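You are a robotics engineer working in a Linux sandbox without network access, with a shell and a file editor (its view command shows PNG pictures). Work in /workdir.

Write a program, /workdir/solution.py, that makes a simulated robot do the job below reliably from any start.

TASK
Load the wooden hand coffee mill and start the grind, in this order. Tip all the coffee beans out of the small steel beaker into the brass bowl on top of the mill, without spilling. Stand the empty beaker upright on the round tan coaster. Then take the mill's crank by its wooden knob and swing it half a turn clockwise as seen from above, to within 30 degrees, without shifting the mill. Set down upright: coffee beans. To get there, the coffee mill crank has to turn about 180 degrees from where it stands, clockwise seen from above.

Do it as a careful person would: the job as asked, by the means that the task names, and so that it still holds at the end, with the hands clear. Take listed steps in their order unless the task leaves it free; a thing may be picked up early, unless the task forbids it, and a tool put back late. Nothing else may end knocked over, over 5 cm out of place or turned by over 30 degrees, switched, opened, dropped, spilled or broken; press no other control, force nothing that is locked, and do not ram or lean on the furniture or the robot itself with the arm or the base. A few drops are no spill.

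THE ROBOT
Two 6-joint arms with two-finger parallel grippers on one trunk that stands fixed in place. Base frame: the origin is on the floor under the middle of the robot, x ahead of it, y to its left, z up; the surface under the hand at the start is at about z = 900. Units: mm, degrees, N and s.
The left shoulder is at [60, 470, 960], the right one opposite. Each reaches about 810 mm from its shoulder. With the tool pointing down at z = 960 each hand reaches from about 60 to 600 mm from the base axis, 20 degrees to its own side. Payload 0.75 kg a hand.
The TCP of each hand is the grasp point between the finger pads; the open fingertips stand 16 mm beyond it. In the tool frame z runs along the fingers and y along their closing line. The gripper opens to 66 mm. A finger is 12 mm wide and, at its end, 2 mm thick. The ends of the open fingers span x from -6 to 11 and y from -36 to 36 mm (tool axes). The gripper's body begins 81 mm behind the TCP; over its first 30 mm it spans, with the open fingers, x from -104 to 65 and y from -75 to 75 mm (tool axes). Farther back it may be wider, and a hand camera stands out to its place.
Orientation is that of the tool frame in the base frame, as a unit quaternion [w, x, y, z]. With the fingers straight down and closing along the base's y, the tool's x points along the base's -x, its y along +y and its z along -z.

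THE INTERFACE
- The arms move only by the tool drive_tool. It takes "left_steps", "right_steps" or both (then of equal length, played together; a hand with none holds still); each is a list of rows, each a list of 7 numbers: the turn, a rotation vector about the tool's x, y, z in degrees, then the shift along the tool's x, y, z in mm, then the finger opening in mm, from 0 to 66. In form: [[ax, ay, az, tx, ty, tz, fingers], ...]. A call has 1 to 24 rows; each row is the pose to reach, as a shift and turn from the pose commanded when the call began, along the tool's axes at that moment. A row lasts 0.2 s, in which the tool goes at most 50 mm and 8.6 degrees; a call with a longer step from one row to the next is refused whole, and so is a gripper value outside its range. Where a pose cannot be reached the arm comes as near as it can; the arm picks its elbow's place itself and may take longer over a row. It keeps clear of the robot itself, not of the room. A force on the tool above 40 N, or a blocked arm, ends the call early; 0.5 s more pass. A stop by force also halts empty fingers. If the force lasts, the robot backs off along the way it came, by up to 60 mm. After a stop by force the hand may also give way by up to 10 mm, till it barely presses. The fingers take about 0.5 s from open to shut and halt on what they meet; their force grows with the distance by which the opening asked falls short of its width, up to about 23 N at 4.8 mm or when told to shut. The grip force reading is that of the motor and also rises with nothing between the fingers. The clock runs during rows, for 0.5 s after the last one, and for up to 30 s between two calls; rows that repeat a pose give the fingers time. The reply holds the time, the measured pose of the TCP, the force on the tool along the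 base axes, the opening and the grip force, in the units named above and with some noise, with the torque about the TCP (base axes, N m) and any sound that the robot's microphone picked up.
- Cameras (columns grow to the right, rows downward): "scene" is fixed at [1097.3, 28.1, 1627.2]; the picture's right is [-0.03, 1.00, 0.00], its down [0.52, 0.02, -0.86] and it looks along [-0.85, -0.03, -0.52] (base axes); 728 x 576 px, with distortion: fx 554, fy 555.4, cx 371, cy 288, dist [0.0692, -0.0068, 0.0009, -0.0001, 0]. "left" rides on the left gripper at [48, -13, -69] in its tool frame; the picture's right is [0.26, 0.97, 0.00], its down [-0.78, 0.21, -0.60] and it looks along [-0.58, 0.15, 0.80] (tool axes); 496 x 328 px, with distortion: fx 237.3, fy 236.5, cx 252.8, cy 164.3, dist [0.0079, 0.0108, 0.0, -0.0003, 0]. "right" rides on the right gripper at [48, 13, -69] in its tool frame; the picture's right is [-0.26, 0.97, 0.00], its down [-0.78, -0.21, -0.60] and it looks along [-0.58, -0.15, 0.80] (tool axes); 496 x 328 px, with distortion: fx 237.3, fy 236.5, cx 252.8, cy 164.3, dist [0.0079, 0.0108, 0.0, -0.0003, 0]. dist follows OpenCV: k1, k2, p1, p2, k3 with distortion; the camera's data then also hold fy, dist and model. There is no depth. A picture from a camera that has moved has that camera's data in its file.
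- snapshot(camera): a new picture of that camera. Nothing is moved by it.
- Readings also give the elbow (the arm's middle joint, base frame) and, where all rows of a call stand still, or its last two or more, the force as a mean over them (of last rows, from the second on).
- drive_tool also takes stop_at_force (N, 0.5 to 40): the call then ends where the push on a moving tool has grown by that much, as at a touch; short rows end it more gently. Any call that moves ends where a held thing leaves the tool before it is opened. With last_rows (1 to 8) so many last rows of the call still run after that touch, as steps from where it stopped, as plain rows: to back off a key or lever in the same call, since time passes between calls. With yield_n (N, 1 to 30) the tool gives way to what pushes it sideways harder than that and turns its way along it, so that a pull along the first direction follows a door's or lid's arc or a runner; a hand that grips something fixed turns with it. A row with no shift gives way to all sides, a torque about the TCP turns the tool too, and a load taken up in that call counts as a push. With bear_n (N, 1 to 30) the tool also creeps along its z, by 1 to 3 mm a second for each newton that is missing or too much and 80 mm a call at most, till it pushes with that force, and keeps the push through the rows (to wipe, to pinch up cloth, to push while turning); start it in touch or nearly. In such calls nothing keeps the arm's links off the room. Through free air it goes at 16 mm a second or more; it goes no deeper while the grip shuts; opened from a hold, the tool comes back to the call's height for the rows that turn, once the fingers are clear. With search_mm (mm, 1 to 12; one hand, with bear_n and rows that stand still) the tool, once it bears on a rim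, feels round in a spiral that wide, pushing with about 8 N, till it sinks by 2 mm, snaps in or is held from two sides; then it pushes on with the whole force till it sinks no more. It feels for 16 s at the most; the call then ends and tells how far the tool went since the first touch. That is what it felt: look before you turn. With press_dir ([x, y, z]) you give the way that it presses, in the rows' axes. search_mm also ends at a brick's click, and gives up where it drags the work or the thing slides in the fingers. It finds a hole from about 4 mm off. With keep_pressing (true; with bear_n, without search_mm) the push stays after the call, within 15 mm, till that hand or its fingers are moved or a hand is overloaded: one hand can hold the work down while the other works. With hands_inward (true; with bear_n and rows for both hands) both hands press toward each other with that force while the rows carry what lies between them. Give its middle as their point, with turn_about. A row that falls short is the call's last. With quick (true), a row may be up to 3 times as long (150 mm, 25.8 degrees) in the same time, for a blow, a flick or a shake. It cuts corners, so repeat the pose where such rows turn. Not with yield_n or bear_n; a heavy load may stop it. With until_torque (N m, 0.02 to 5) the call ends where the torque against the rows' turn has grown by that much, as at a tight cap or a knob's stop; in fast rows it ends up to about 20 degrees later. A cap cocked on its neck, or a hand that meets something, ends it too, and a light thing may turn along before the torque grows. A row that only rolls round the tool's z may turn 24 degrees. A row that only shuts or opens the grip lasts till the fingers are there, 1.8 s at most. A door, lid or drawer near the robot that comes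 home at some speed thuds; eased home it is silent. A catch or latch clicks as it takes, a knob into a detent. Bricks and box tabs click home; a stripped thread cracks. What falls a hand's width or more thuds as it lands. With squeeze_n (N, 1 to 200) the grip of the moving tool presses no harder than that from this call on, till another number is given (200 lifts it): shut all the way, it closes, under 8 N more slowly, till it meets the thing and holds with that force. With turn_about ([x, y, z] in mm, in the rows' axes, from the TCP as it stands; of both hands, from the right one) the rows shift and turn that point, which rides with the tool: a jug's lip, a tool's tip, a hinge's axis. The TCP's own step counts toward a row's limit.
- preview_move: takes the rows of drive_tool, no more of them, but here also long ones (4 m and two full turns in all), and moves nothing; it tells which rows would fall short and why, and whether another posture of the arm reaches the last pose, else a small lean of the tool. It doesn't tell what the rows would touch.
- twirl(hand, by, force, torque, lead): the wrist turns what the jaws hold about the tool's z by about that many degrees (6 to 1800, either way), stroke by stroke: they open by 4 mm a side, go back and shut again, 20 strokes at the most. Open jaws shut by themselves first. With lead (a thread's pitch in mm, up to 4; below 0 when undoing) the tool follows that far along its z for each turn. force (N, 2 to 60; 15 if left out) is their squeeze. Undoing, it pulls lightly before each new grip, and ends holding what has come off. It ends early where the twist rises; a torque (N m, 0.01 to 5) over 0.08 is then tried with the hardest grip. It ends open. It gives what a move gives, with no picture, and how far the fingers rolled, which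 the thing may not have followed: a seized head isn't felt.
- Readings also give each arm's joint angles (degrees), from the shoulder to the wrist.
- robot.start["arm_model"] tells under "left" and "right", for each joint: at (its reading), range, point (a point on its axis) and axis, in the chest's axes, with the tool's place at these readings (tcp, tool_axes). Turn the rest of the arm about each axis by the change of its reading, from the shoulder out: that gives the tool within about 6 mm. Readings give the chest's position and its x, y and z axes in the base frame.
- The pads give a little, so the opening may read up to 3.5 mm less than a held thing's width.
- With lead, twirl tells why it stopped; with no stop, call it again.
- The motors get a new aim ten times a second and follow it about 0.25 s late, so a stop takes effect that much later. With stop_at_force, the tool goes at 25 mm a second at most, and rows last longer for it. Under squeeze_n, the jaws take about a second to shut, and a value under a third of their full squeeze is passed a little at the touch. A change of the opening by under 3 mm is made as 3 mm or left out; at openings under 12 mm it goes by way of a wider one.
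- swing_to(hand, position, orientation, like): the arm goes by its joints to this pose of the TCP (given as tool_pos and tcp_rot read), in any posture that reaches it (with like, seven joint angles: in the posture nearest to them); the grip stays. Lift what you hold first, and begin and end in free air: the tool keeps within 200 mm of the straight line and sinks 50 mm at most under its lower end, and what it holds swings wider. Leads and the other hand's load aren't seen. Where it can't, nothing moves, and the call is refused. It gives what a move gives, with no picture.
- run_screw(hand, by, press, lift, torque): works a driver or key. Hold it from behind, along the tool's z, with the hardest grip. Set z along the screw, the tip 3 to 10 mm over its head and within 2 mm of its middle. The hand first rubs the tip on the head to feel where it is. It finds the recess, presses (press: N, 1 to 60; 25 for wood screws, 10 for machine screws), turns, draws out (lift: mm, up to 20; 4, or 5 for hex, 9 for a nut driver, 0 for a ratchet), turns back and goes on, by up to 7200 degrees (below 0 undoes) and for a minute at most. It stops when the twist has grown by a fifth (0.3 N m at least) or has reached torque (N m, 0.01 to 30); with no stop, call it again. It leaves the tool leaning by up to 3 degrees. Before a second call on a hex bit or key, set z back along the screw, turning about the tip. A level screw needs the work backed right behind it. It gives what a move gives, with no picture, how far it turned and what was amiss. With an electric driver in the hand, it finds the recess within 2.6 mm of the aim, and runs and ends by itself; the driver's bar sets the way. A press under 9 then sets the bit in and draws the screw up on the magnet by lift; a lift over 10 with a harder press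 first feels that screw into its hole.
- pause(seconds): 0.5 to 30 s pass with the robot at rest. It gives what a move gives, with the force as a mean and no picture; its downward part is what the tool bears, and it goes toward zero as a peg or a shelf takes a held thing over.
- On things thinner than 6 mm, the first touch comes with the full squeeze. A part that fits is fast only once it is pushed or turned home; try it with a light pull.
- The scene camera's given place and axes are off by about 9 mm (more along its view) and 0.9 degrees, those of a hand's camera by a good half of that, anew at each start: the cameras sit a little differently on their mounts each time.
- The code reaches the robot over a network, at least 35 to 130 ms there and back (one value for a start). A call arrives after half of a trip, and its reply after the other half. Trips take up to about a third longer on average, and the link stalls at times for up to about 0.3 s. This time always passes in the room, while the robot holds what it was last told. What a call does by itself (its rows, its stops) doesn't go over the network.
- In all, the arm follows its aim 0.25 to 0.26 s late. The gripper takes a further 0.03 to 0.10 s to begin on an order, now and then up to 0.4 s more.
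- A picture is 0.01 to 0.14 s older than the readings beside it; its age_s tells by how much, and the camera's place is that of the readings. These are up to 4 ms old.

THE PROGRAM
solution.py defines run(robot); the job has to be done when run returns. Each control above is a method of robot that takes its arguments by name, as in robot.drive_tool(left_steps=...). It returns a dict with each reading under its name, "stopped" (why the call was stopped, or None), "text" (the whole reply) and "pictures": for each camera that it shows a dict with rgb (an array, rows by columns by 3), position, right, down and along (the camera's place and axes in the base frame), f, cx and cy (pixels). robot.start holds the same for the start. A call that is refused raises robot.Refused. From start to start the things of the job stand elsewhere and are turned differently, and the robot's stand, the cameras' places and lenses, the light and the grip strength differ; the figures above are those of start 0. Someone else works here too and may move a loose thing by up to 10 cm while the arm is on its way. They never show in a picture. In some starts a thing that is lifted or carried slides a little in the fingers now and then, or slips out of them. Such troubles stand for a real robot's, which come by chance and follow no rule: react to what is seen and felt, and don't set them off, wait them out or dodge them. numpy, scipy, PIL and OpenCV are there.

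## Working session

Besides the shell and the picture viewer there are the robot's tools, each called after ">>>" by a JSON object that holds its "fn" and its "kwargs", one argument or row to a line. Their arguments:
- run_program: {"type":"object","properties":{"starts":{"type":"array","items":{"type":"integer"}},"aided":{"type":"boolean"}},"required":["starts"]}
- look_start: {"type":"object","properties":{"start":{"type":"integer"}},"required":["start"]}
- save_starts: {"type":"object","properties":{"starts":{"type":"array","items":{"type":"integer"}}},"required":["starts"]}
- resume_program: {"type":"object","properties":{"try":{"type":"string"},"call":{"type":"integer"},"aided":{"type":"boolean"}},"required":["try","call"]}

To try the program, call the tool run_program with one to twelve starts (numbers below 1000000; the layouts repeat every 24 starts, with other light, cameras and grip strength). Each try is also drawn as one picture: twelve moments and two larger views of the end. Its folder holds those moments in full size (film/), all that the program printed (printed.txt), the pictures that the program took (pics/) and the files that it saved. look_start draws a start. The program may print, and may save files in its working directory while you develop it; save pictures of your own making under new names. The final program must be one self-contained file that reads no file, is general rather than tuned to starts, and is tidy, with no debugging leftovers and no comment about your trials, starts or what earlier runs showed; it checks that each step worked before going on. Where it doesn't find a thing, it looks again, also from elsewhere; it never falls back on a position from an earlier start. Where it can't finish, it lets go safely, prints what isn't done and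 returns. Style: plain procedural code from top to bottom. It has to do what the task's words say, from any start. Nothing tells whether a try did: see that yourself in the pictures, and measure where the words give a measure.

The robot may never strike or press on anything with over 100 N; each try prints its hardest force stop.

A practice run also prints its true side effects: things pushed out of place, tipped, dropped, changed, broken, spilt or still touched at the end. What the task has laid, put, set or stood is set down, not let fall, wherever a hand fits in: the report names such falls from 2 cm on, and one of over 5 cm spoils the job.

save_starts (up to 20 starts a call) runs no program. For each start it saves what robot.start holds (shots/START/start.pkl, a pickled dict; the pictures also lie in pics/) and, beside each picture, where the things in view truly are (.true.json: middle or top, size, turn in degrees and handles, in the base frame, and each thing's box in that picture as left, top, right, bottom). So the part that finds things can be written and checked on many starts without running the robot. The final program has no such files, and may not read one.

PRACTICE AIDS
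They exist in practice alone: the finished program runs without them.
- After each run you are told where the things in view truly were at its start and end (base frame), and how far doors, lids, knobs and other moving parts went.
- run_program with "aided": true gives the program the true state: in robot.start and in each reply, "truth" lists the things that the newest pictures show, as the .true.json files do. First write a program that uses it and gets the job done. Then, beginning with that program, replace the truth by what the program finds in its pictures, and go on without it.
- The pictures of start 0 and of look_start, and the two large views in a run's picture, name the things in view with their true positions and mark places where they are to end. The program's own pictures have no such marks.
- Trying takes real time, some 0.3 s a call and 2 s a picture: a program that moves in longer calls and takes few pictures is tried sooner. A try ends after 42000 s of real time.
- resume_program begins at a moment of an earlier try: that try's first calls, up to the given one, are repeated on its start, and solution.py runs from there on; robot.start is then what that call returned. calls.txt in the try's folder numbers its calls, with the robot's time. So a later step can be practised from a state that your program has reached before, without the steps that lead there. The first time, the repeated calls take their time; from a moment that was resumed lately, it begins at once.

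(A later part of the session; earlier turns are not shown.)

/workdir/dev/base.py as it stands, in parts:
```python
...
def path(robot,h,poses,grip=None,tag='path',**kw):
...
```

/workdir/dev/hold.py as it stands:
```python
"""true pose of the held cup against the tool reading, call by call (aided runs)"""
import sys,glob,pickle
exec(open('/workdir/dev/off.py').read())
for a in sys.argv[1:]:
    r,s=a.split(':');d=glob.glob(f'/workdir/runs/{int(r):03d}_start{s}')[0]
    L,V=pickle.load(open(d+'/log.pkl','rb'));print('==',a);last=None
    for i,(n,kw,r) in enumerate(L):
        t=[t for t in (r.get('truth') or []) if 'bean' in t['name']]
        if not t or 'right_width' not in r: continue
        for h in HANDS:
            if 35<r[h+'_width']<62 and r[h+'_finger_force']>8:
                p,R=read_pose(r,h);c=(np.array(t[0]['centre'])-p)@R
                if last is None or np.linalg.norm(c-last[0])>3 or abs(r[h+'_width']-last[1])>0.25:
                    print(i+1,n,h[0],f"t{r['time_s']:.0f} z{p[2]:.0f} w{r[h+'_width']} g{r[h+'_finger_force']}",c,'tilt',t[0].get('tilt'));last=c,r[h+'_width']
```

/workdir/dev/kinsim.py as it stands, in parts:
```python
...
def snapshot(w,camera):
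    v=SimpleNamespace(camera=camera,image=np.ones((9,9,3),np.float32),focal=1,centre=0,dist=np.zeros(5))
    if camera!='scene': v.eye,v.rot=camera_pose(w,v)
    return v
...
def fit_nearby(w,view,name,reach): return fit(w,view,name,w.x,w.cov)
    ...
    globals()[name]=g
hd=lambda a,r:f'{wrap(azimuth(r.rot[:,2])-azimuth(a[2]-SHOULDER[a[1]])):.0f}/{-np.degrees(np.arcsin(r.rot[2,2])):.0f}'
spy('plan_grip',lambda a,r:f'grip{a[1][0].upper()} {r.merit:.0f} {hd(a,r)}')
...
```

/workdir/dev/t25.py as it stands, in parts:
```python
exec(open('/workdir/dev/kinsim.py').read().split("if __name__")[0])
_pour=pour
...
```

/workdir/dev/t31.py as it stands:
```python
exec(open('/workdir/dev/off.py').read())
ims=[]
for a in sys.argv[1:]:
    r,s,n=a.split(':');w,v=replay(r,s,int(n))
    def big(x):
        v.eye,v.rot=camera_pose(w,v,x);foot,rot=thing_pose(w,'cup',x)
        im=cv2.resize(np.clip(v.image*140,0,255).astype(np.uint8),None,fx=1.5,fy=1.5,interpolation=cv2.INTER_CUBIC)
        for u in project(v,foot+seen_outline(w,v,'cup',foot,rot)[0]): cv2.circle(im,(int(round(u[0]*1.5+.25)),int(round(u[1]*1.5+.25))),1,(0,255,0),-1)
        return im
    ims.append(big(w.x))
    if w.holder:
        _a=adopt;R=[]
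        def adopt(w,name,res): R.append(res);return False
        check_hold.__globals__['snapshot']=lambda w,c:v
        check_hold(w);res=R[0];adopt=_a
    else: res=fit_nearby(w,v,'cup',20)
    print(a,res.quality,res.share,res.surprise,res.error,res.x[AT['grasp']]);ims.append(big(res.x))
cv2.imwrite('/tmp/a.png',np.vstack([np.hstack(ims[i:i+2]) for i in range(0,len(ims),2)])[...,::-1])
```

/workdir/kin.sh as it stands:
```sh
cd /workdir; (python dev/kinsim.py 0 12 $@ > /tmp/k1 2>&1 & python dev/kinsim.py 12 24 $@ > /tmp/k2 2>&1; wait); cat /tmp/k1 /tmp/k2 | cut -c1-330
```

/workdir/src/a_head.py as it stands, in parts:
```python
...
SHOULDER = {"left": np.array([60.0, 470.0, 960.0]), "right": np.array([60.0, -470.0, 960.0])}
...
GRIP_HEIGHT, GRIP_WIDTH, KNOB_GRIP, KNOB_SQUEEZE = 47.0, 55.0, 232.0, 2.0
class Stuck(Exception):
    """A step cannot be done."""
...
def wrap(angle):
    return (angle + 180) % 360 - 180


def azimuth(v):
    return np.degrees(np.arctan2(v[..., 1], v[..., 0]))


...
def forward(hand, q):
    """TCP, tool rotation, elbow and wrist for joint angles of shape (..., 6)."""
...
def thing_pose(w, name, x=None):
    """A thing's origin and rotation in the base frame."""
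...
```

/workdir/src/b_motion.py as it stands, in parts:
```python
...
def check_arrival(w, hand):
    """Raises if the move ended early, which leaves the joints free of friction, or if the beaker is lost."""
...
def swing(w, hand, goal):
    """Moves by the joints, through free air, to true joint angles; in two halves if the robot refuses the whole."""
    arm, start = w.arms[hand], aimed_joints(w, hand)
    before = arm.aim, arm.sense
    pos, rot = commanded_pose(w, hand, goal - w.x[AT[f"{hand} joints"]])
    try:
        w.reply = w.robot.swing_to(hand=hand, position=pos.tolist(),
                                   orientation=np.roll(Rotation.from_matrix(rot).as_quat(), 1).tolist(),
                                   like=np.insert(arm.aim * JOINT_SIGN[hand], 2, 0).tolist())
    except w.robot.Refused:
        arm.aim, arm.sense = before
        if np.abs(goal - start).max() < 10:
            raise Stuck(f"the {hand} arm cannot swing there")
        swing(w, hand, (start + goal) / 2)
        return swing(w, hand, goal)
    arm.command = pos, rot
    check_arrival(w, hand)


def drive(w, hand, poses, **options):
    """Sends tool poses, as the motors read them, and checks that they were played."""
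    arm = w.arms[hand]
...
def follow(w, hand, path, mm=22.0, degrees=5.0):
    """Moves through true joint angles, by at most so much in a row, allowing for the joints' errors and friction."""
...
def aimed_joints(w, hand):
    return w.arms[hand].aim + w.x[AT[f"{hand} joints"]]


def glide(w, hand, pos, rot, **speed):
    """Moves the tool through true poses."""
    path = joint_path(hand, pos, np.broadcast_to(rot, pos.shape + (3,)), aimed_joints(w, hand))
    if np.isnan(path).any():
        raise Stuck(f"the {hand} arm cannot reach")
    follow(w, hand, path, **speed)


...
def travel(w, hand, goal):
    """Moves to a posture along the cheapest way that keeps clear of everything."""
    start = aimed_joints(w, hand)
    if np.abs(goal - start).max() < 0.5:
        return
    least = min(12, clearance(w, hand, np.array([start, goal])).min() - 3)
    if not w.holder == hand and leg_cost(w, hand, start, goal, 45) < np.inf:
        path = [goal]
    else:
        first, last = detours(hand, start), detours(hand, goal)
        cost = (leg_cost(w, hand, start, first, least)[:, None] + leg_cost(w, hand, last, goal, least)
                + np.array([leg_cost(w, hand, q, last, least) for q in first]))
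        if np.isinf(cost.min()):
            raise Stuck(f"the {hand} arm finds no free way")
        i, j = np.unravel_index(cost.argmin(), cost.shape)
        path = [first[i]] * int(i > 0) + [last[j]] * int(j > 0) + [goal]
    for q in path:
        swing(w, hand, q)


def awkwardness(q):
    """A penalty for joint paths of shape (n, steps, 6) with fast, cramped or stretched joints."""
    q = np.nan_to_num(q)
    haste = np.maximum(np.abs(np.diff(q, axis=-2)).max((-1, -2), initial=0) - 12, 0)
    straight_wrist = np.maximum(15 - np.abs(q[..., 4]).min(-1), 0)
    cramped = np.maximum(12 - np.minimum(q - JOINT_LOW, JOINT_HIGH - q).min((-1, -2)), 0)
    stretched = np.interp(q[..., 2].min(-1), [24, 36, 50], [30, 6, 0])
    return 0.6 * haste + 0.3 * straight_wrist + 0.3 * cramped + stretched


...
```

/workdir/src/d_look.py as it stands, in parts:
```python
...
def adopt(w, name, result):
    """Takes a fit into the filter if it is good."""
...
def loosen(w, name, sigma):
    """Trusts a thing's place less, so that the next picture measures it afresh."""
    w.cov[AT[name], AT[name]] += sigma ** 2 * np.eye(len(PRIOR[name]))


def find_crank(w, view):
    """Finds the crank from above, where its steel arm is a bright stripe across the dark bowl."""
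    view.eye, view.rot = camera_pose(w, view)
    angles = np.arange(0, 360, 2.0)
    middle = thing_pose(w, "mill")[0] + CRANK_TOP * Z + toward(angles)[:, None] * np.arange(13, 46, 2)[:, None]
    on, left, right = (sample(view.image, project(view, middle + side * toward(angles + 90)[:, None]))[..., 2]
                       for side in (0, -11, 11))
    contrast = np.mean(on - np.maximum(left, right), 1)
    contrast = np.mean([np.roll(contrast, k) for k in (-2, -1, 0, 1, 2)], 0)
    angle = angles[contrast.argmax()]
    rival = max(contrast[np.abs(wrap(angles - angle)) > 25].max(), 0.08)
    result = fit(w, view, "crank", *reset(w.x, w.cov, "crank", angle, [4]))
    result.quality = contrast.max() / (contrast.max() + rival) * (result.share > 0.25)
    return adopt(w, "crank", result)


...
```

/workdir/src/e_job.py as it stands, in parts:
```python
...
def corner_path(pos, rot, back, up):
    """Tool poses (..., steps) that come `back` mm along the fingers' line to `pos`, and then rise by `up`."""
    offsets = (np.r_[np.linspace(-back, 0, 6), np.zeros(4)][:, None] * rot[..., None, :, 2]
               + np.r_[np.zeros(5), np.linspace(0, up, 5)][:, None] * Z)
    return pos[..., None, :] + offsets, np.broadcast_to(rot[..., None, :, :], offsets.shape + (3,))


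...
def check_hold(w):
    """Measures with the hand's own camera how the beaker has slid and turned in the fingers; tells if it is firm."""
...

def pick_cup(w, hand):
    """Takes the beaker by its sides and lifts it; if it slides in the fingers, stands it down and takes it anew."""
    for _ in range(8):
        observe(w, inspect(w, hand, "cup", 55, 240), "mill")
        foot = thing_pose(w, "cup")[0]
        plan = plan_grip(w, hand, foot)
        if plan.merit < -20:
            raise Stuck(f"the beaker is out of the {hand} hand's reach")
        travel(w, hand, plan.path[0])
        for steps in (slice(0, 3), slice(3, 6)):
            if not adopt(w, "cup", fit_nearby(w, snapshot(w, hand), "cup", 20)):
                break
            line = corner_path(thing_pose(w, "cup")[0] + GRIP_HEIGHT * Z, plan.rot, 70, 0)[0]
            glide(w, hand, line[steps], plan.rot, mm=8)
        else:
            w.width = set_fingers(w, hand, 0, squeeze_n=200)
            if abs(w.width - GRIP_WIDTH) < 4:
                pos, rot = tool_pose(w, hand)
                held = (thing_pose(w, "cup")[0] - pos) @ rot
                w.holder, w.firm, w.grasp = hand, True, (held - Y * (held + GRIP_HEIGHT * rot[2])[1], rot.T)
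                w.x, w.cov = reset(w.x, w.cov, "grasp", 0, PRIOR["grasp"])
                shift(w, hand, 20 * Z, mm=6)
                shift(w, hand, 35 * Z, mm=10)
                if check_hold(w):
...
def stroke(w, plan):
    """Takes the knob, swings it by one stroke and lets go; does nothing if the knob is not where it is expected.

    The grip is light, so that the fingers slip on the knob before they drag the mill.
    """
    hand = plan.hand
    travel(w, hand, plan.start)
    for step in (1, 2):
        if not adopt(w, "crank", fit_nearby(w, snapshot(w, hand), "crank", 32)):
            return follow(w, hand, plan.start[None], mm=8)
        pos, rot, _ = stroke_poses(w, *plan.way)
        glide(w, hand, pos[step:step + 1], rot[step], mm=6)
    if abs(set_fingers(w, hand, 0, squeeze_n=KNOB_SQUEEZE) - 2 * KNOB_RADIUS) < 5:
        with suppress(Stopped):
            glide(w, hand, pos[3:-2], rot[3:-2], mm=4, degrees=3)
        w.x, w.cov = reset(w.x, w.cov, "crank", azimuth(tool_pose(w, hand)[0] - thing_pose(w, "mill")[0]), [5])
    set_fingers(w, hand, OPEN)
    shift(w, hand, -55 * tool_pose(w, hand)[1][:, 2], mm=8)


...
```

```bash
cd /workdir && ./lg 21 1 | head -90
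```

```text
mounts {'left': np.float64(0.99), 'right': np.float64(1.0)}
 picture 0 scene load_mill/survey/find
 adopt mill q0.61 sh1.00 su2 at [494.3 -45. 900. ] moved [494.3 -45. 0. ] err [ 14.3 -12. 0. ] 29.3
 picture 1 scene load_mill/survey/find
 adopt cup q0.86 sh1.00 su3 at [ 534.7 -200.4 899.8] moved [ 534.7 -200.4 -0.2] err [12.7 -8.4 -0.7] tilt 0/0 
 picture 2 scene load_mill/survey/find
 adopt coaster q0.86 sh1.00 su1 at [341.6 272.7 900. ] moved [341.6 272.7 0. ] err [ 9.6 -15.3 0.5] 
7 t9.5 look/travel/swing l n0 pos[ 433.2 41.8 1208.9] q[ -46 15 55 -10 61 -144] w66.0 g0.0
 picture 3 left inspect_mill/inspect/look
 adopt mill q0.60 sh0.98 su2 at [484.3 -33.3 900. ] moved [-5.7 7.4 0. ] err [ 4.3 -0.3 0. ] 29.5
 adopt crank q0.93 sh1.00 su1 at [ 495.1 37.2 1124. ] moved [-59.1 70.5 0. ] err 0.9 [2.1 1.2 0. ] now 40.0 80.2
10 t14.2 look/travel/swing l n0 pos[ 240.4 304.2 1114.5] q[ -45 -48 127 4 58 -129] w66.0 g0.0
 picture 4 left survey/inspect/look
 poor coaster q0.53 sh1.00 su3
 adopt coaster q0.76 sh1.00 su4 at [336. 287.1 900. ] moved [2. 5. 0.] err [ 4. -0.9 0.5] 
13 t18.1 rest/travel/swing l n0 pos[ 297.8 467.8 1158.3] q[ 0 -20 91 -1 109 -4] w66.0 g0.0
14 t19.6 look/travel/swing r n0 pos[ 464.9 -230.5 1094.3] q[28 15 65 7 88 -5] w66.0 g0.0
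 picture 5 right pick_cup/inspect/look
 adopt cup q0.89 sh1.00 su1 at [ 526.3 -191.7 899.9] moved [-2.4 -1.9 -0. ] err [ 4.3 0.3 -0.6] tilt 0/0 
17 t24.1 pick_cup/travel/swing r n0 pos[ 411. -262.7 1020.6] q[ 31 -16 139 1 -9 0] w66.0 g0.0
18 t25.3 pick_cup/travel/swing r n0 pos[ 471. -227.4 974.6] q[ 31 3 130 0 -20 1] w66.0 g0.0
 picture 6 right load_mill/take_cup/pick_cup
 poor cup q0.40 sh0.76 su0
 poor cup q0.56 sh0.90 su39
 adopt cup q0.86 sh0.74 su3 at [ 523.4 -193.3 900. ] moved [-2.9 -1.6 0.2] err [ 1.4 -1.3 -0.5] tilt 0/0 
21 t28.2 take_cup/pick_cup/glide r n5 pos[ 486.7 -210.4 966. ] q[ 31 8 126 -1 -22 4] w66.0 g0.1
 picture 7 right load_mill/take_cup/pick_cup
 poor cup q0.29 sh0.77 su1
 adopt cup q0.95 sh0.76 su0 at [ 523.2 -193.4 900. ] moved [-0.3 -0.2 -0. ] err [ 1.2 -1.4 -0.5] tilt 0/0 
24 t31.4 take_cup/pick_cup/glide r n6 pos[ 519.5 -189. 948.5] q[ 31 16 118 -1 -22 4] w66.0 g0.1
25 t33.0 take_cup/pick_cup/set_fingers r n4 pos[ 520. -188.6 948.3] q[ 31 16 118 0 -22 4] w54.3 g29.1
26 t34.3 pick_cup/shift/glide r n4 pos[ 518.5 -187.1 962.3] q[ 32 14 117 -1 -18 4] w54.3 g28.5
27 t36.1 pick_cup/shift/glide r n6 pos[ 519.6 -188.7 997.5] q[ 32 9 115 0 -11 3] w54.3 g29.0
 picture 8 right take_cup/pick_cup/check_hold
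 adopt cup q0.90 sh0.79 su0 at [ 521.5 -192.4 950.1] moved [ 0.3 -0.3 0.1] err [ 0.9 -1.2 -0.4] tilt 1/1 [ 0. -0.1 -0.1 -0.1 -0.4 0. ]
30 t39.9 pour/travel/swing r n0 pos[ 519.7 -188.8 1047.7] q[ 32 5 110 0 -2 4] w51.6 g27.5
31 t40.9 pour/travel/swing r n0 pos[ 503.1 -181.8 1119.5] q[ 33 -2 104 0 11 4] w51.6 g27.3
32 swing_to REFUSED it found no way there; nothing moved
33 t42.6 travel/swing/swing r n0 pos[ 546.4 -169.2 1057.8] q[ 25 15 84 33 40 -40] w51.4 g27.2
34 t44.2 travel/swing/swing r n0 pos[ 562.5 -144.3 1069.9] q[ 16 32 64 67 69 -84] w51.4 g26.9
 picture 9 right pour/still_clear/check_hold
 poor cup q0.28 sh0.79 su0
 FAIL cup q0.48 sh0.75 su5 at [ 564.3 -148.1 1025. ] moved [0. 0. 0.] err [-1. -2.8 47.5] tilt 1/24 [ 0. -0.1 -0.1 -0.1 -0.4 0. ]
37 t52.0 put_aside/travel/swing r n0 pos[ 428.3 -230.2 1121.5] q[ 33 -18 121 1 10 2] w49.8 g29.1
38 t53.3 put_aside/travel/swing r n0 pos[ 384.9 -168.3 1054.9] q[ 43 -13 129 -1 -3 4] w0.0 g22.7 stopped=stopped (right hand): the held thing left the
39 t55.0 recover/set_fingers r n4 pos[ 385.9 -169.7 1056.5] q[ 43 -13 129 -1 -3 4] w65.8 g0.1
40 t55.9 rest/travel/swing r n0 pos[ 386.4 -169.6 1057.5] q[ 43 -13 129 0 -3 3] w65.8 g0.1
41 t58.9 rest/travel/swing r n0 pos[ 301.2 -469.7 1157.4] q[ 1 -20 91 -1 108 4] w65.8 g0.0
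 picture 10 scene load_mill/survey/find
 FAIL cup q0.25 sh0.97 su0 at [ 523.2 -193.4 900. ] moved [0. 0. 0.] err [187.2 -24.4 13.5] tilt 0/87 
44 t61.9 look/travel/swing r n0 pos[ 326.6 -339.9 1180.4] q[ 9 -14 86 26 102 47] w65.8 g0.0
 picture 11 right survey/find/look
 FAIL cup q0.38 sh0.91 su0 at [ 523.2 -193.4 900. ] moved [0. 0. 0.] err [187.2 -24.4 13.5] tilt 0/87 
47 t64.7 rest/travel/swing r n0 pos[ 301.3 -470. 1157. ] q[ 1 -20 91 -1 108 4] w65.8 g0.0
48 t66.6 look/travel/swing r n0 pos[ 375. -137.4 1178.3] q[35 8 64 28 87 79] w65.8 g0.1
 picture 12 right survey/find/look
 FAIL cup q0.20 sh1.00 su1 at [ 523.2 -193.4 900. ] moved [0. 0. 0.] err [187.2 -24.4 13.5] tilt 0/87 
51 t69.7 rest/travel/swing r n0 pos[ 301.5 -469.9 1157.6] q[ 1 -20 91 -1 108 4] w65.8 g0.1
52 t71.3 look/travel/swing l n0 pos[ 390.3 374.8 1198.7] q[ -1 -5 73 -27 104 -51] w66.0 g0.0
 picture 13 left survey/find/look
 FAIL cup q0.20 sh1.00 su0 at [ 523.2 -193.4 900. ] moved [0. 0. 0.] err [187.2 -24.4 13.5] tilt 0/87 
55 t74.1 rest/travel/swing l n0 pos[ 298.3 471.1 1159. ] q[ 0 -20 91 0 109 -4] w66.0 g0.0
56 t75.6 look/travel/swing l n0 pos[ 333.4 255.4 1199.3] q[-23 -4 72 -27 104 -52] w66.0 g0.0
 picture 14 left survey/find/look
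 FAIL cup q0.26 sh0.47 su1 at [ 523.2 -193.4 900. ] moved [0. 0. 0.] err [187.2 -24.4 13.5] tilt 0/87 
59 t78.4 rest/travel/swing l n0 pos[ 298.3 470.7 1159.1] q[ 0 -20 91 0 109 -4] w66.0 g0.0
60 t80.7 look/travel/swing l n0 pos[ 373.6 99.8 1193.1] q[ -40 6 66 -24 75 -110] w66.0 g0.0
 picture 15 left survey/find/look
 FAIL cup q0.18 sh0.89 su0 at [ 523.2 -193.4 900. ] moved [0. 0. 0.] err [187.2 -24.4 13.5] tilt 0/87 
63 t84.1 rest/travel/swing l n0 pos[ 298.5 470.9 1158.5] q[ 0 -20 91 0 109 -4] w66.0 g0.1
64 t85.5 look/travel/swing r n0 pos[ 249.9 -378. 1134.1] q[ 3 -38 113 24 92 5] w65.8 g0.0
 picture 16 right survey/find/look
 FAIL cup q0.33 sh1.00 su2 at [ 523.2 -193.4 900. ] moved [0. 0. 0.] err [187.2 -24.4 13.5] tilt 0/87 
67 t88.2 rest/travel/swing r n0 pos[ 300.7 -469.9 1158.4] q[ 1 -20 91 -1 108 4] w65.8 g0.0
68 t90.0 look/travel/swing r n0 pos[ 314.4 -182.9 1138.7] q[45 -5 83 7 85 -2] w65.8 g0.0
 picture 17 right survey/find/look
 FAIL cup q0.33 sh0.97 su2 at [ 523.2 -193.4 900. ] moved [0. 0. 0.] err [187.2 -24.4 13.5] tilt 0/87 
71 t93.1 rest/travel/swing r n0 pos[ 301.9 -470.4 1156.9] q[ 0 -19 91 -1 108 4] w65.8 g0.1
72 t94.3 look/travel/swing l n0 pos[ 298.9 389.5 1150.1] q[-12 -29 102 -8 91 3] w66.0 g0.2
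 picture 18 left survey/find/look
 FAIL cup q0.23 sh0.55 su0 at [ 523.2 -193.4 900. ] moved [0. 0. 0.] err [187.2 -24.4 13.5] tilt 0/87 
75 t96.8 rest/travel/swing l n0 pos[ 298.2 470.9 1158.4] q[ 0 -20 91 0 109 -4] w66.0 g0.1
76 t98.6 look/travel/swing l n0 pos[ 299.1 348.2 1146.6] q[ 2 -21 104 -40 98 -4] w66.0 g0.0
 picture 19 left survey/find/look
 FAIL cup q0.22 sh0.56 su1 at [ 523.2 -193.4 900. ] moved [0. 0. 0.] err [187.2 -24.4 13.5] tilt 0/87 
79 t101.5 rest/travel/swing l n0 pos[ 298.3 470.9 1158.4] q[ 0 -20 91 0 109 -3] w66.0 g0.0
80 t103.3 look/travel/swing l n0 pos[ 311.1 149.6 1151. ] q[-48 0 74 -7 89 1] w66.0 g0.0
 picture 20 left survey/find/look
 FAIL cup q0.25 sh0.67 su0 at [ 523.2 -193.4 900. ] moved [0. 0. 0.] err [187.2 -24.4 13.5] tilt 0/87 
83 t106.5 rest/travel/swing l n0 pos[ 298.2 471.2 1158.2] q[ 0 -20 91 0 109 -4] w66.0 g0.0
```

```bash
cd /workdir && cat dev/off.py && OMP_NUM_THREADS=1 python dev/t31.py 21:1:9 && python dev/hold.py 21:1
```

```text
import sys; sys.path[:0]=['/workdir']
from lib import *
import glob,time
for f in sorted(glob.glob('/workdir/src/*.py')): exec(compile(open(f).read(),f,'exec'))
np.set_printoptions(precision=1,suppress=True,linewidth=170)
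class Fake:
    def __init__(s,d): s.d=d;s.start=d
    def snapshot(s,camera): return s.d
def blank(d):
    w=SimpleNamespace(robot=Fake(d),reply=d,x=np.zeros(ENDS[-1]),cov=np.diag(np.concatenate(list(PRIOR.values()))**2),known=set(),holder=None,grasp=None,pictured={h:read_joints(d,h) for h in HANDS})
    return w
def draw(w,view,names,x=None,size=None,r=None):
    x=w.x if x is None else x
    view.eye,view.rot=camera_pose(w,view,x);U=[]
    for n in names:
        foot,rot=thing_pose(w,n,x);U.append(project(view,foot+seen_outline(w,view,n,foot,rot)[0]))
    U=np.vstack(U);rgb=np.clip(view.image*140,0,255).astype(np.uint8)
    if size is None or not len(U):
        im=rgb.copy();V=U
    else:
        c=(U.max(0)+U.min(0))/2;r=r or (U.max(0)-U.min(0)).max()/2+10;k=size/2/r;im=crop(rgb,c[0],c[1],r,k);V=(U-c+r)*k
    for u in V: cv2.circle(im,(int(round(u[0])),int(round(u[1]))),1,(0,255,0),-1)
    return im
import pickle
def replay(run,start,n):
    """the world and view as they were when picture n was taken"""
    d=glob.glob(f'/workdir/runs/{int(run):03d}_start{start}')[0]
    V=pickle.load(open(d+'/log.pkl','rb'))[1];v=V[n];v.image=v.image.astype(np.float32)/140;v.fingers=v.fingers.astype(np.float32)
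    return v.state,v
21:1:9 0.4839705121219113 0.7457627118644068 4.965593949542051 [ 0.3 -3.2 -1.2  4.6 -2.   1.5] [  1.8 -24.5  -2.7  43.7  -1.7  17.9]
== 21:1
25 drive_tool r t33 z948 w54.3 g29.1 [ 4.5 -3.4  2.4] tilt 0
30 swing_to r t40 z1048 w51.6 g27.5 [47.1 -6.5 20.6] tilt 24
36 swing_to r t52 z1122 w49.8 g29.1 [49.4 -6.9 19.7] tilt 26
```

View /tmp/a.png

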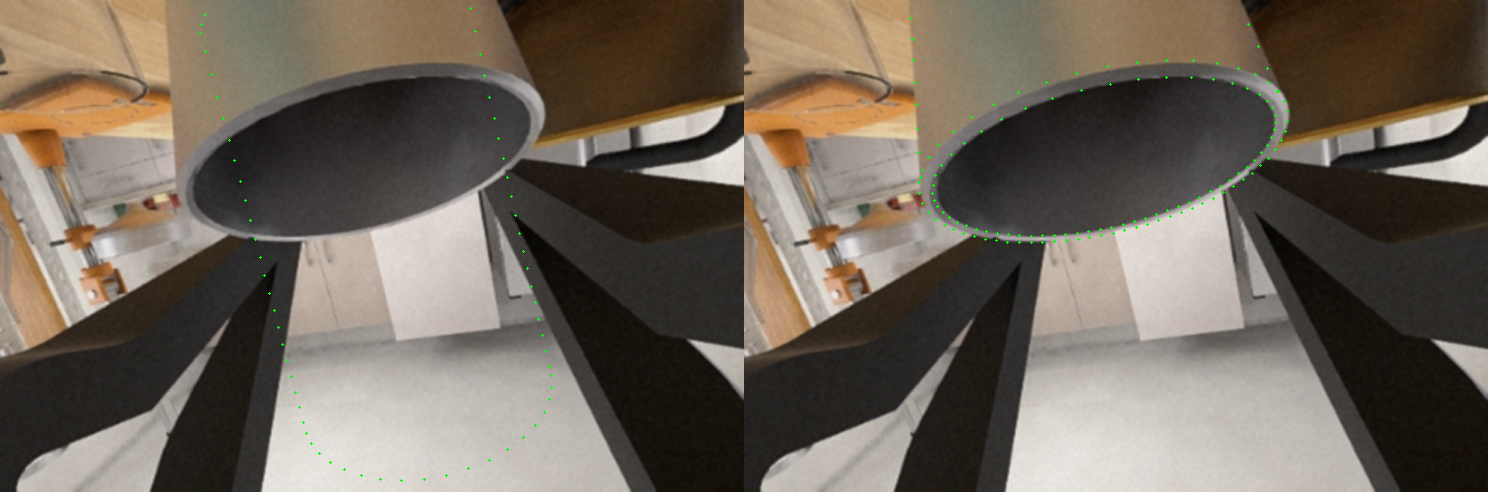

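```bash
cd /workdir && grep -E "pick_cup|adopt|FAIL" runs/021_start23/log.txt | head -34 | cut -c1-220; grep -E "pick_cup" runs/020_start19/log.txt | head -16 | cut -c1-220
```

```text
      adopt mill q0.65 share1.00 surprise3 at [481.2 -52.3 900. ] moved [481.2 -52.3   0. ] err [ 5.2 -5.3  0. ] -17.8
      adopt cup q0.91 share1.00 surprise0 at [ 319.  -161.6  899.9] moved [ 319.  -161.6   -0.1] err [ 7.  -5.6 -0.6] tilt 0/0 
      adopt coaster q0.90 share1.00 surprise0 at [430.3 201.  900. ] moved [430.3 201.    0. ] err [ 5.3 -5.   0.5] 
      adopt mill q0.62 share1.00 surprise4 at [473.1 -52.  900. ] moved [-8.6 -0.6  0. ] err [-2.9 -5.   0. ] -17.4
      adopt crank q0.92 share1.00 surprise1 at [ 529.5  -11.2 1124. ] moved [-13.5  40.8   0. ] err 2.5 [-6.5 -1.2  0. ] true mill [476.0, -47.0] 72.0 now 40.0 34.2
      adopt coaster q0.73 share0.96 surprise2 at [416.4 202.2 900. ] moved [-2.5  0.2  0. ] err [-8.6 -3.8  0.5] 
   picture 4 right pick_cup/inspect/look
      adopt cup q0.84 share1.00 surprise3 at [ 313.3 -159.2  900.2] moved [4.9 3.1 0.2] err [ 1.3 -3.2 -0.3] tilt 0/0 
      adopt mill q0.56 share0.99 surprise3 at [473.7 -49.1 900. ] moved [-0.7 -1.5  0. ] err [-2.3 -2.1  0. ] -17.2
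14 t22.5 pick_cup/travel/swing r n0 pos[ 227.3 -265.4 1089.9] miss[-1.1  1.5 -0.9] rot[-0.4  0.2  0.4] q[ 50 -56 147   1  24   2] F[4.8 7.3 7.3] w65.9 g0.0
15 t24.1 pick_cup/travel/swing r n0 pos[ 273.8 -213.5  971.7] miss[-0.5  1.   1.2] rot[ 0.4 -0.   0.4] q[ 50 -24 157  -1 -20   4] F[ 1.4 -0.9  9.6] w65.9 g0.0
   picture 5 right load_mill/take_cup/pick_cup
      adopt cup q0.78 share0.79 surprise13 at [ 312.6 -156.8  899.6] moved [ 0.2  4.2 -0.4] err [ 0.6 -0.8 -0.9] tilt 0/0 
18 t27.6 take_cup/pick_cup/glide r n6 pos[ 302.4 -198.5  961. ] miss[0.1 1.1 2.2] rot[0.4 0.  0.1] q[ 49 -15 153   3 -24  -1] F[-9.4 -7.4  3.6] w65.9 g0.2
   picture 6 right load_mill/take_cup/pick_cup
      FAIL cup q0.33 share0.71 surprise0 at [ 312.6 -156.8  899.6] moved [0. 0. 0.] err [ 0.6 -0.8 -0.9] tilt 0/0 
21 t30.5 load_mill/take_cup/pick_cup r n4 pos[ 283.7 -222.   968.2] miss[-0.7  0.8 -2.2] rot[-0.2  0.3  0.2] q[ 48 -23 157   2 -19   0] F[ 8.7 10.9 -7.1] w65.9 g0.1
   picture 7 right pick_cup/inspect/look
      adopt cup q0.83 share1.00 surprise2 at [ 312.6 -157.   899.6] moved [-0.1 -0.1 -0. ] err [ 0.6 -1.  -0.9] tilt 0/0 
      adopt mill q0.56 share1.00 surprise6 at [474.8 -46.7 900. ] moved [-0.5 -0.1  0. ] err [-1.2  0.3  0. ] -17.9
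26 t39.7 pick_cup/travel/swing r n0 pos[ 232.8 -267.1 1088.4] miss[ 0.   1.1 -0.7] rot[-0.1  0.4  0.4] q[ 48 -56 146   4  24  -2] F[7.1 6.9 7.5] w65.9 g0.0
27 t41.3 pick_cup/travel/swing r n0 pos[ 282.3 -217.4  970.1] miss[-0.9  1.2  1.7] rot[ 0.2 -0.   0.5] q[ 49 -23 156   0 -19   2] F[ 0.7 -1.   8.7] w65.9 g0.1
   picture 8 right load_mill/take_cup/pick_cup
      adopt cup q0.77 share0.76 surprise2 at [ 312.1 -156.3  899.6] moved [ 0.1  0.5 -0.1] err [ 0.1 -0.3 -0.9] tilt 0/0 
30 t44.5 take_cup/pick_cup/glide r n5 pos[ 302.5 -197.9  960.5] miss[0.5 1.1 2.2] rot[ 0.4 -0.2  0.2] q[ 49 -15 153   2 -24   0] F[-6.9 -8.9  4.3] w65.9 g0.1
   picture 9 right load_mill/take_cup/pick_cup
      FAIL cup q0.34 share0.71 surprise0 at [ 312.1 -156.3  899.6] moved [0. 0. 0.] err [ 0.1 -0.3 -0.9] tilt 0/0 
33 t47.4 load_mill/take_cup/pick_cup r n3 pos[ 285.2 -218.7  966.8] miss[ 0.8 -0.2 -2.8] rot[-0.6  0.1 -0.2] q[ 49 -22 156   3 -19  -1] F[ 9.5 11.2 -7.8] w65.9 g0.0
   picture 10 right pick_cup/inspect/look
      adopt cup q0.84 share1.00 surprise2 at [ 312.1 -156.5  899.5] moved [-0.1 -0.2 -0.1] err [ 0.1 -0.5 -1. ] tilt 0/0 
      adopt mill q0.55 share1.00 surprise5 at [474.6 -46.5 900. ] moved [-0.3 -0.   0. ] err [-1.4  0.5  0. ] -17.9
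38 t56.6 pick_cup/travel/swing r n0 pos[ 232.9 -267.3 1088.5] miss[-0.1  0.7 -0.4] rot[-0.   0.4 -0.2] q[ 49 -56 146   1  24   2] F[7.1 5.6 7.3] w65.9 g0.0
39 t58.3 pick_cup/travel/swing r n0 pos[ 282.7 -217.5  969.8] miss[-0.6  0.7  1.8] rot[0.2 0.1 0.4] q[ 49 -23 156   0 -18   1] F[ 1.6 -1.8  9.7] w65.9 g0.0
   picture 11 right load_mill/take_cup/pick_cup
   picture 4 right pick_cup/inspect/look
14 t23.1 pick_cup/travel/swing r n0 pos[ 266.1 -310.3 1089.5] miss[ 0.   0.9 -0.1] rot[-0.1  0.   0.4] q[ 36 -58 147   4  25  -3] F[6.2 4.5 7.4] w65.9 g0.0
15 t24.8 pick_cup/travel/swing r n0 pos[ 324.9 -272.8  971. ] miss[-0.6  1.6  1.3] rot[ 0.4 -0.   0.5] q[ 37 -25 158   0 -19   1] F[ 0.  -1.3  8.6] w65.9 g0.1
   picture 5 right load_mill/take_cup/pick_cup
18 t27.9 take_cup/pick_cup/glide r n5 pos[ 350.  -262.3  960.2] miss[0.3 0.7 1.3] rot[ 0.1 -0.4  0.2] q[ 36 -16 154   3 -24  -3] F[-9.3 -5.2  3.9] w65.9 g0.1
   picture 6 right load_mill/take_cup/pick_cup
21 t30.7 load_mill/take_cup/pick_cup r n3 pos[ 328.4 -278.4  967.7] miss[-0.3 -0.1 -2.2] rot[0.  0.3 0.2] q[ 36 -24 158   1 -19  -1] F[12.1  7.4 -7.2] w65.9 g0.1
   picture 7 right pick_cup/inspect/look
26 t40.0 pick_cup/travel/swing r n0 pos[ 267.6 -312.3 1088.9] miss[ 0.3  0.  -0.4] rot[ 0.2  0.1 -0.1] q[ 36 -58 148   4  24  -3] F[7.8 3.6 7.1] w65.9 g0.1
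27 t41.6 pick_cup/travel/swing r n0 pos[ 327.6 -276.9  970. ] miss[-0.5  0.8  0.9] rot[0.1 0.1 0.3] q[ 36 -25 158   2 -18  -1] F[ 0.5 -1.7  9.2] w65.9 g0.0
   picture 8 right load_mill/take_cup/pick_cup
30 t44.7 take_cup/pick_cup/glide r n5 pos[ 350.  -261.6  960.2] miss[0.1 1.6 1.4] rot[ 0.1 -0.4  0.3] q[ 36 -16 154   3 -24  -3] F[-9.7 -7.3  4.4] w65.9 g0.0
   picture 9 right load_mill/take_cup/pick_cup
33 t47.3 load_mill/take_cup/pick_cup r n3 pos[ 329.1 -277.8  967.6] miss[ 0.5 -0.  -2.2] rot[-0.   0.   0.1] q[ 36 -24 158   3 -19  -2] F[11.7  6.3 -5.7] w65.9 g0.0
   picture 10 right pick_cup/inspect/look
38 t56.7 pick_cup/travel/swing r n0 pos[ 267.8 -311.9 1089.3] miss[ 0.4  0.5 -0.1] rot[0.1 0.1 0.2] q[ 36 -57 147   5  25  -4] F[6.7 3.9 6.6] w65.9 g0.0
```

```bash
cd /workdir && export OMP_NUM_THREADS=1 && time ./kin.sh
```

```text
0 gripR 27 0/23|pourR 7|pourL -44||POUR -65/40/0 g7 q3 54|setR 22|setL 26|down@398,158|R15/45|R14/45|R13/44|R15/42 | gap 33 n 88
1 gripR 27 0/23|pourR 6|pourL -99||POUR -83/40/0 g7 q3 51|setR -144|setL 23|gripL 24 0/23|HO|setL 23|setR -145|down@332,288|R14/36|R14/36|R13/54|R14/52 | gap 28 n 112
2 gripR 26 0/23|pourR 6|pourL -28||POUR -51/40/0 g7 q3 56|setR 23|setL 25|down@418,123|R16/60|R14/59|R17/59 | gap 30 n 79
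3 gripR 27 0/23|pourR 3|pourL -10||POUR -46/50/0 g5 q3 50|setR 24|setL 26|down@306,115|R13/36|R13/47|R13/46|R16/45 | gap 33 n 89
4 gripR 24 -80/23|pourR 3|pourL -7||POUR -48/40/0 g6 q3 56|setR 23|setL 26|down@374,183|R16/60|R14/59|R17/58 | gap 28 n 80
5 gripR 28 0/23|pourR -3|pourL -1||POUR -63/60/0 g7 q3 48|setR 22|setL 25|down@358,194|R15/60|R14/59|R17/56 | gap 33 n 80
6 gripR 25 -80/23|pourR 7|pourL -22||POUR -58/40/0 g7 q3 60|setR 25|setL 26|down@292,65|R16/60|R14/59|R16/59 | gap 28 n 79
7 gripR 27 0/23|pourR 7|pourL -67||POUR -75/40/0 g7 q3 67|setR 22|setL 26|down@377,112|R16/60|R15/60|R14/59 | gap 33 n 78
8 gripR 24 -72/23|pourR 7|pourL -89||POUR -83/30/0 g7 q3 56|setR 22|setL 25|down@410,50|R17/60|R15/60|R15/59 | gap 28 n 79
9 gripR 28 0/23|pourR -1|pourL -5||POUR -44/60/0 g4 q3 51|setR -145|setL 25|gripL 27 0/23|HO|setL 26|setR -145|down@500,177|L12/36|L12/30|R12/41|R13/39|R15/38 | gap 33 n 125
10 gripR 27 0/23|pourR 5|pourL -47|[swing r gap 7 ends 66 7]||POUR -50/60/0 g7 q3 68|setR 23|setL 25|[swing r gap 7 ends 7 124]|down@478,123|R8/36|R13/36|R13/52|R15/49 | gap 11 n 92
11 gripR 27 0/23|pourR 5|pourL -11||POUR -51/50/0 g7 q3 54|setR 26|setL 25|down@291,13|R13/45|R13/45|R13/44|R15/42 | gap 33 n 88
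12 gripR 25 -80/23|pourR 6|pourL -48||POUR -68/30/0 g7 q3 50|setR -145|setL 23|gripL 28 0/23|HO|setL 23|setR -145|down@312,261|R17/60|R15/60|R15/59 | gap 28 n 106
13 gripR 28 0/23|pourR 4|pourL -26||POUR -48/50/0 g6 q3 57|setR -145|setL 26|gripL 27 0/23|HO|setL 27|setR -145|down@445,233|R14/45|R13/45|R14/43|R16/41 | gap 33 n 114
14 gripR 25 -80/23|pourR 6|pourL -24||POUR -55/30/0 g7 q3 53|setR 20|setL 26|down@374,132|R16/60|R15/60|R16/59 | gap 28 n 80
15 gripR 24 -80/23|pourR 4|pourL -13||POUR -48/50/0 g6 q3 51|setR 23|setL 26|down@392,166|R13/36|R13/47|R13/46|R16/45 | gap 28 n 90
16 gripR 26 0/23|pourR 6|pourL -17||POUR -61/50/0 g7 q3 51|setR 24|setL 26|down@321,89|R12/36|R13/48|R13/47|R15/45 | gap 30 n 86
17 gripR 24 -80/23|pourR 5|pourL -14||POUR -52/40/0 g7 q3 50|setR -21|setL 24|gripL 27 0/23|HO|setL 25|setR -22|down@498,102|R16/60|R14/59|R17/58 | gap 28 n 103
18 gripR 24 -80/23|pourR 5|pourL -13||POUR -48/60/0 g6 q3 54|setR -145|setL 26|gripL 27 0/23|HO|setL 27|setR -145|down@416,217|L13/45|L13/35|L12/36|L13/36|L12/34 | gap 28 n 123
19 gripR 26 0/23|pourR -29|pourL -0|gripL 26 0/23|HO|pourL -0|pourR -29|up|POUR -110/50/0 g5 q3 44|setL 24|setR 22|down@331,205|L16/60|L16/61|L15/61 | gap 28 n 99
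20 gripR 27 0/23|pourR 5|pourL -47||POUR -70/60/0 g7 q3 52|setR 24|setL 25|down@420,74|L7/22|R5/24|R12/23|R12/38|R12/37|R14/34 | gap 26 n 113
21 gripR 27 0/23|pourR 7|pourL -75||POUR -84/30/0 g7 q3 55|setR 21|setL 23|down@507,72|R17/60|R15/60|R15/59 | gap 31 n 76
22 gripR 25 -80/23|pourR 5|pourL -102||POUR -84/30/0 g7 q3 54|setR 23|setL 26|down@321,108|R16/60|R15/60|R14/59 | gap 28 n 80
23 gripR 27 0/23|pourR 4|pourL -10||POUR -47/50/0 g6 q3 62|setR -4|setL 26|gripL 27 0/23|HO|setL 27|setR -6|down@425,206|R15/45|R13/45|R14/43|R16/42 | gap 33 n 115
real	1m9.835s
user	2m7.691s
sys	0m3.099s
```

```bash
cd /workdir && cp -r src /tmp/src_021 && python - <<'EOF'
import re
def sub(f,a,b):
    s=open(f).read(); assert s.count(a)==1,(f,a,s.count(a)); open(f,'w').write(s.replace(a,b))
# folded elbow
sub('src/b_motion.py','''    stretched = np.interp(q[..., 2].min(-1), [24, 36, 50], [30, 6, 0])
    return 0.6 * haste + 0.3 * straight_wrist + 0.3 * cramped + stretched''',
'''    stretched = np.interp(q[..., 2].min(-1), [24, 36, 50], [30, 6, 0])
    folded = np.maximum(q[..., 2].max(-1) - 146, 0)
    return 0.6 * haste + 0.3 * straight_wrist + 0.3 * cramped + stretched + folded''')
sub('src/b_motion.py','with fast, cramped or stretched joints','with fast, cramped, stretched or folded joints')
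# react to a slide at once
sub('src/b_motion.py','''    arm.command = pos, rot
    check_arrival(w, hand)

''','''    arm.command = pos, rot
    check_arrival(w, hand)
    if w.holder == hand and abs(w.reply[f"{hand}_width"] - w.width) > 0.5 and not check_hold(w):
        raise Stuck("the beaker slides in the fingers")

''')
sub('src/b_motion.py','''    for q in path:
        swing(w, hand, q)
''','''    if w.holder == hand and not w.firm:
        return follow(w, hand, np.array(path), mm=8, degrees=2.5)
    for q in path:
        swing(w, hand, q)
''')
sub('src/b_motion.py','"""Moves to a posture along the cheapest way that keeps clear of everything."""','"""Moves to a posture along the cheapest way that keeps clear of everything; slowly if the beaker is loosely held."""')
# close looks
sub('src/d_look.py','''def find_crank(w, view):''','''def sight(w, hand, name, reach):
    """Measures a thing just ahead of the fingers, allowing for a jolt of the joints if it fits clearly better so."""
    view = snapshot(w, hand)
    steady = fit_nearby(w, view, name, reach)
    loosen(w, f"{hand} joints", 1.2)
    jolted = fit_nearby(w, view, name, reach)
    return adopt(w, name, jolted if jolted.quality > steady.quality + 0.1 else steady)


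def find_crank(w, view):''')
sub('src/d_look.py','"""Trusts a thing\'s place less, so that the next picture measures it afresh."""','"""Trusts one part of the state less, so that the next picture measures it afresh."""')
sub('src/e_job.py','''        if not adopt(w, "crank", fit_nearby(w, snapshot(w, hand), "crank", 32)):
''','''        if not sight(w, hand, "crank", 32):
''')
sub('src/e_job.py','''def pick_cup(w, hand):''','''def close_in(w, hand, rot):
    """Lines the open fingers up with the beaker and, once they are seen to be in line, brings them round it."""
    for _ in range(5):
        if not sight(w, hand, "cup", 20):
            break
        line = corner_path(thing_pose(w, "cup")[0] + GRIP_HEIGHT * Z, rot, 70, 0)[0][2:6]
        if np.linalg.norm(line[0] - forward(hand, aimed_joints(w, hand))[0]) < 4:
            glide(w, hand, line[1:], rot, mm=8)
            return True
        glide(w, hand, line[:1], rot, mm=8)
    return False


def pick_cup(w, hand):''')
sub('src/e_job.py','''        for steps in (slice(0, 3), slice(3, 6)):
            if not adopt(w, "cup", fit_nearby(w, snapshot(w, hand), "cup", 20)):
                break
            line = corner_path(thing_pose(w, "cup")[0] + GRIP_HEIGHT * Z, plan.rot, 70, 0)[0]
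            glide(w, hand, line[steps], plan.rot, mm=8)
        else:
''','''        if close_in(w, hand, plan.rot):
''')
EOF
python - <<'EOF'
import re
s=open('/workdir/dev/kinsim.py').read()
s=s.replace("hd=lambda a,r:f'{wrap(azimuth(r.rot[:,2])-azimuth(a[2]-SHOULDER[a[1]])):.0f}/{-np.degrees(np.arcsin(r.rot[2,2])):.0f}'","hd=lambda a,r:f'{wrap(azimuth(r.rot[:,2])-azimuth(a[2]-SHOULDER[a[1]])):.0f}/{-np.degrees(np.arcsin(r.rot[2,2])):.0f}/e{r.path[:,2].max():.0f}'")
open('/workdir/dev/kinsim.py','w').write(s)
EOF
export OMP_NUM_THREADS=1; ./kin.sh | cut -c1-150
```

```text
0 gripR 24 -80/23/e102|pourR 7|pourL -41||POUR -65/40/0 g7 q3 54|setR 22|setL 26|down@398,158|R15/45|R14/45|R13/44|R15/42 | gap 28 n 90
1 gripR 27 0/23/e131|pourR 6|pourL -99||POUR -83/40/0 g7 q3 51|setR -144|setL 23|gripL 24 72/23/e56|HO|setL 24|setR -145|down@332,288|R14/36|R14/36|R1
2 gripR 24 -64/23/e120|pourR 6|pourL -28||POUR -51/40/0 g7 q3 56|setR 23|setL 25|down@418,123|R16/60|R14/59|R17/59 | gap 29 n 80
3 gripR 24 -80/23/e101|pourR 4|pourL -10||POUR -46/50/0 g6 q3 50|setR 24|setL 23|down@306,115|R13/36|R13/47|R13/46|R16/45 | gap 28 n 90
4 gripR 24 -80/23/e113|pourR 3|pourL -7||POUR -48/40/0 g6 q3 56|setR 23|setL 23|down@374,183|R16/60|R14/59|R17/58 | gap 28 n 80
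5 gripR 27 0/23/e147|pourR -3|pourL -1||POUR -63/60/0 g7 q3 48|setR 22|setL 23|down@358,194|R15/60|R14/59|R17/56 | gap 33 n 80
6 gripR 25 -80/23/e128|pourR 7|pourL -22||POUR -58/40/0 g7 q3 60|setR 25|setL 26|down@292,65|R16/60|R14/59|R16/59 | gap 28 n 79
7 gripR 27 0/23/e137|pourR 7|pourL -67||POUR -75/40/0 g7 q3 67|setR 22|setL 26|down@377,112|R16/60|R15/60|R14/59 | gap 33 n 78
8 gripR 24 -72/23/e123|pourR 7|pourL -89||POUR -83/30/0 g7 q3 56|setR 22|setL 25|down@410,50|R17/60|R15/60|R15/59 | gap 28 n 79
9 gripR 28 0/23/e140|pourR -1|pourL -5||POUR -44/60/0 g4 q3 51|setR -145|setL 25|gripL 27 0/23/e130|HO|setL 26|setR -145|down@500,177|L12/36|L12/30|R1
10 gripR 24 -80/23/e101|pourR 5|pourL -45|[swing r gap 7 ends 66 7]||POUR -50/60/0 g7 q3 68|setR 23|setL 25|[swing r gap 7 ends 7 124]|down@478,123|R8
11 gripR 24 -72/23/e110|pourR 5|pourL -11||POUR -51/50/0 g7 q3 54|setR 26|setL 25|down@291,13|R13/45|R13/45|R13/44|R15/42 | gap 28 n 90
12 gripR 25 -80/23/e128|pourR 6|pourL -48||POUR -68/30/0 g7 q3 50|setR -145|setL 23|gripL 27 0/23/e147|HO|setL 23|setR -145|down@312,261|R17/60|R15/60
13 gripR 28 0/23/e143|pourR 4|pourL -26||POUR -48/50/0 g6 q3 57|setR -145|setL 25|gripL 27 0/23/e130|HO|setL 26|setR -145|down@445,233|R14/45|R13/45|R
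14 gripR 25 -80/23/e124|pourR 6|pourL -24||POUR -55/30/0 g7 q3 53|setR 20|setL 26|down@374,132|R16/60|R15/60|R16/59 | gap 28 n 80
15 gripR 24 -80/23/e122|pourR 4|pourL -13||POUR -48/50/0 g6 q3 51|setR 23|setL 24|down@392,166|R13/36|R13/47|R13/46|R16/45 | gap 28 n 90
16 gripR 24 -80/23/e105|pourR 6|pourL -16||POUR -61/50/0 g7 q3 51|setR 24|setL 26|down@321,89|R12/36|R13/48|R13/47|R15/45 | gap 28 n 88
17 gripR 24 -80/23/e122|pourR 5|pourL -14||POUR -52/40/0 g7 q3 50|setR -21|setL 24|gripL 27 0/23/e139|HO|setL 25|setR -22|down@498,102|R16/60|R14/59|R
18 gripR 24 -80/23/e114|pourR 5|pourL -13||POUR -48/60/0 g6 q3 54|setR -145|setL 22|gripL 27 0/23/e130|HO|setL 23|setR -145|down@416,217|L13/45|L13/35
19 gripR 24 -80/23/e106|pourR -29|pourL -0|gripL 26 0/23/e121|HO|pourL -0|pourR -29|up|POUR -110/50/0 g5 q3 44|setL 24|setR 22|down@331,205|L16/60|L16
20 gripR 27 0/23/e136|pourR 5|pourL -47||POUR -70/60/0 g7 q3 52|setR 24|setL 25|down@420,74|L7/22|R5/24|R12/23|R12/38|R12/37|R14/34 | gap 26 n 113
21 gripR 23 24/23/e146|pourR 7|pourL -75||POUR -84/30/0 g7 q3 55|setR 21|setL 23|down@507,72|R17/60|R15/60|R15/59 | gap 31 n 77
22 gripR 25 -80/23/e123|pourR 5|pourL -102||POUR -84/30/0 g7 q3 54|setR 23|setL 23|down@321,108|R16/60|R15/60|R14/59 | gap 28 n 80
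23 gripR 24 -80/23/e104|pourR 3|pourL -10||POUR -47/40/0 g6 q3 46|setR -5|setL 24|gripL 27 0/23/e130|HO|setL 25|setR -6|down@425,206|R15/45|R13/45|R14
```

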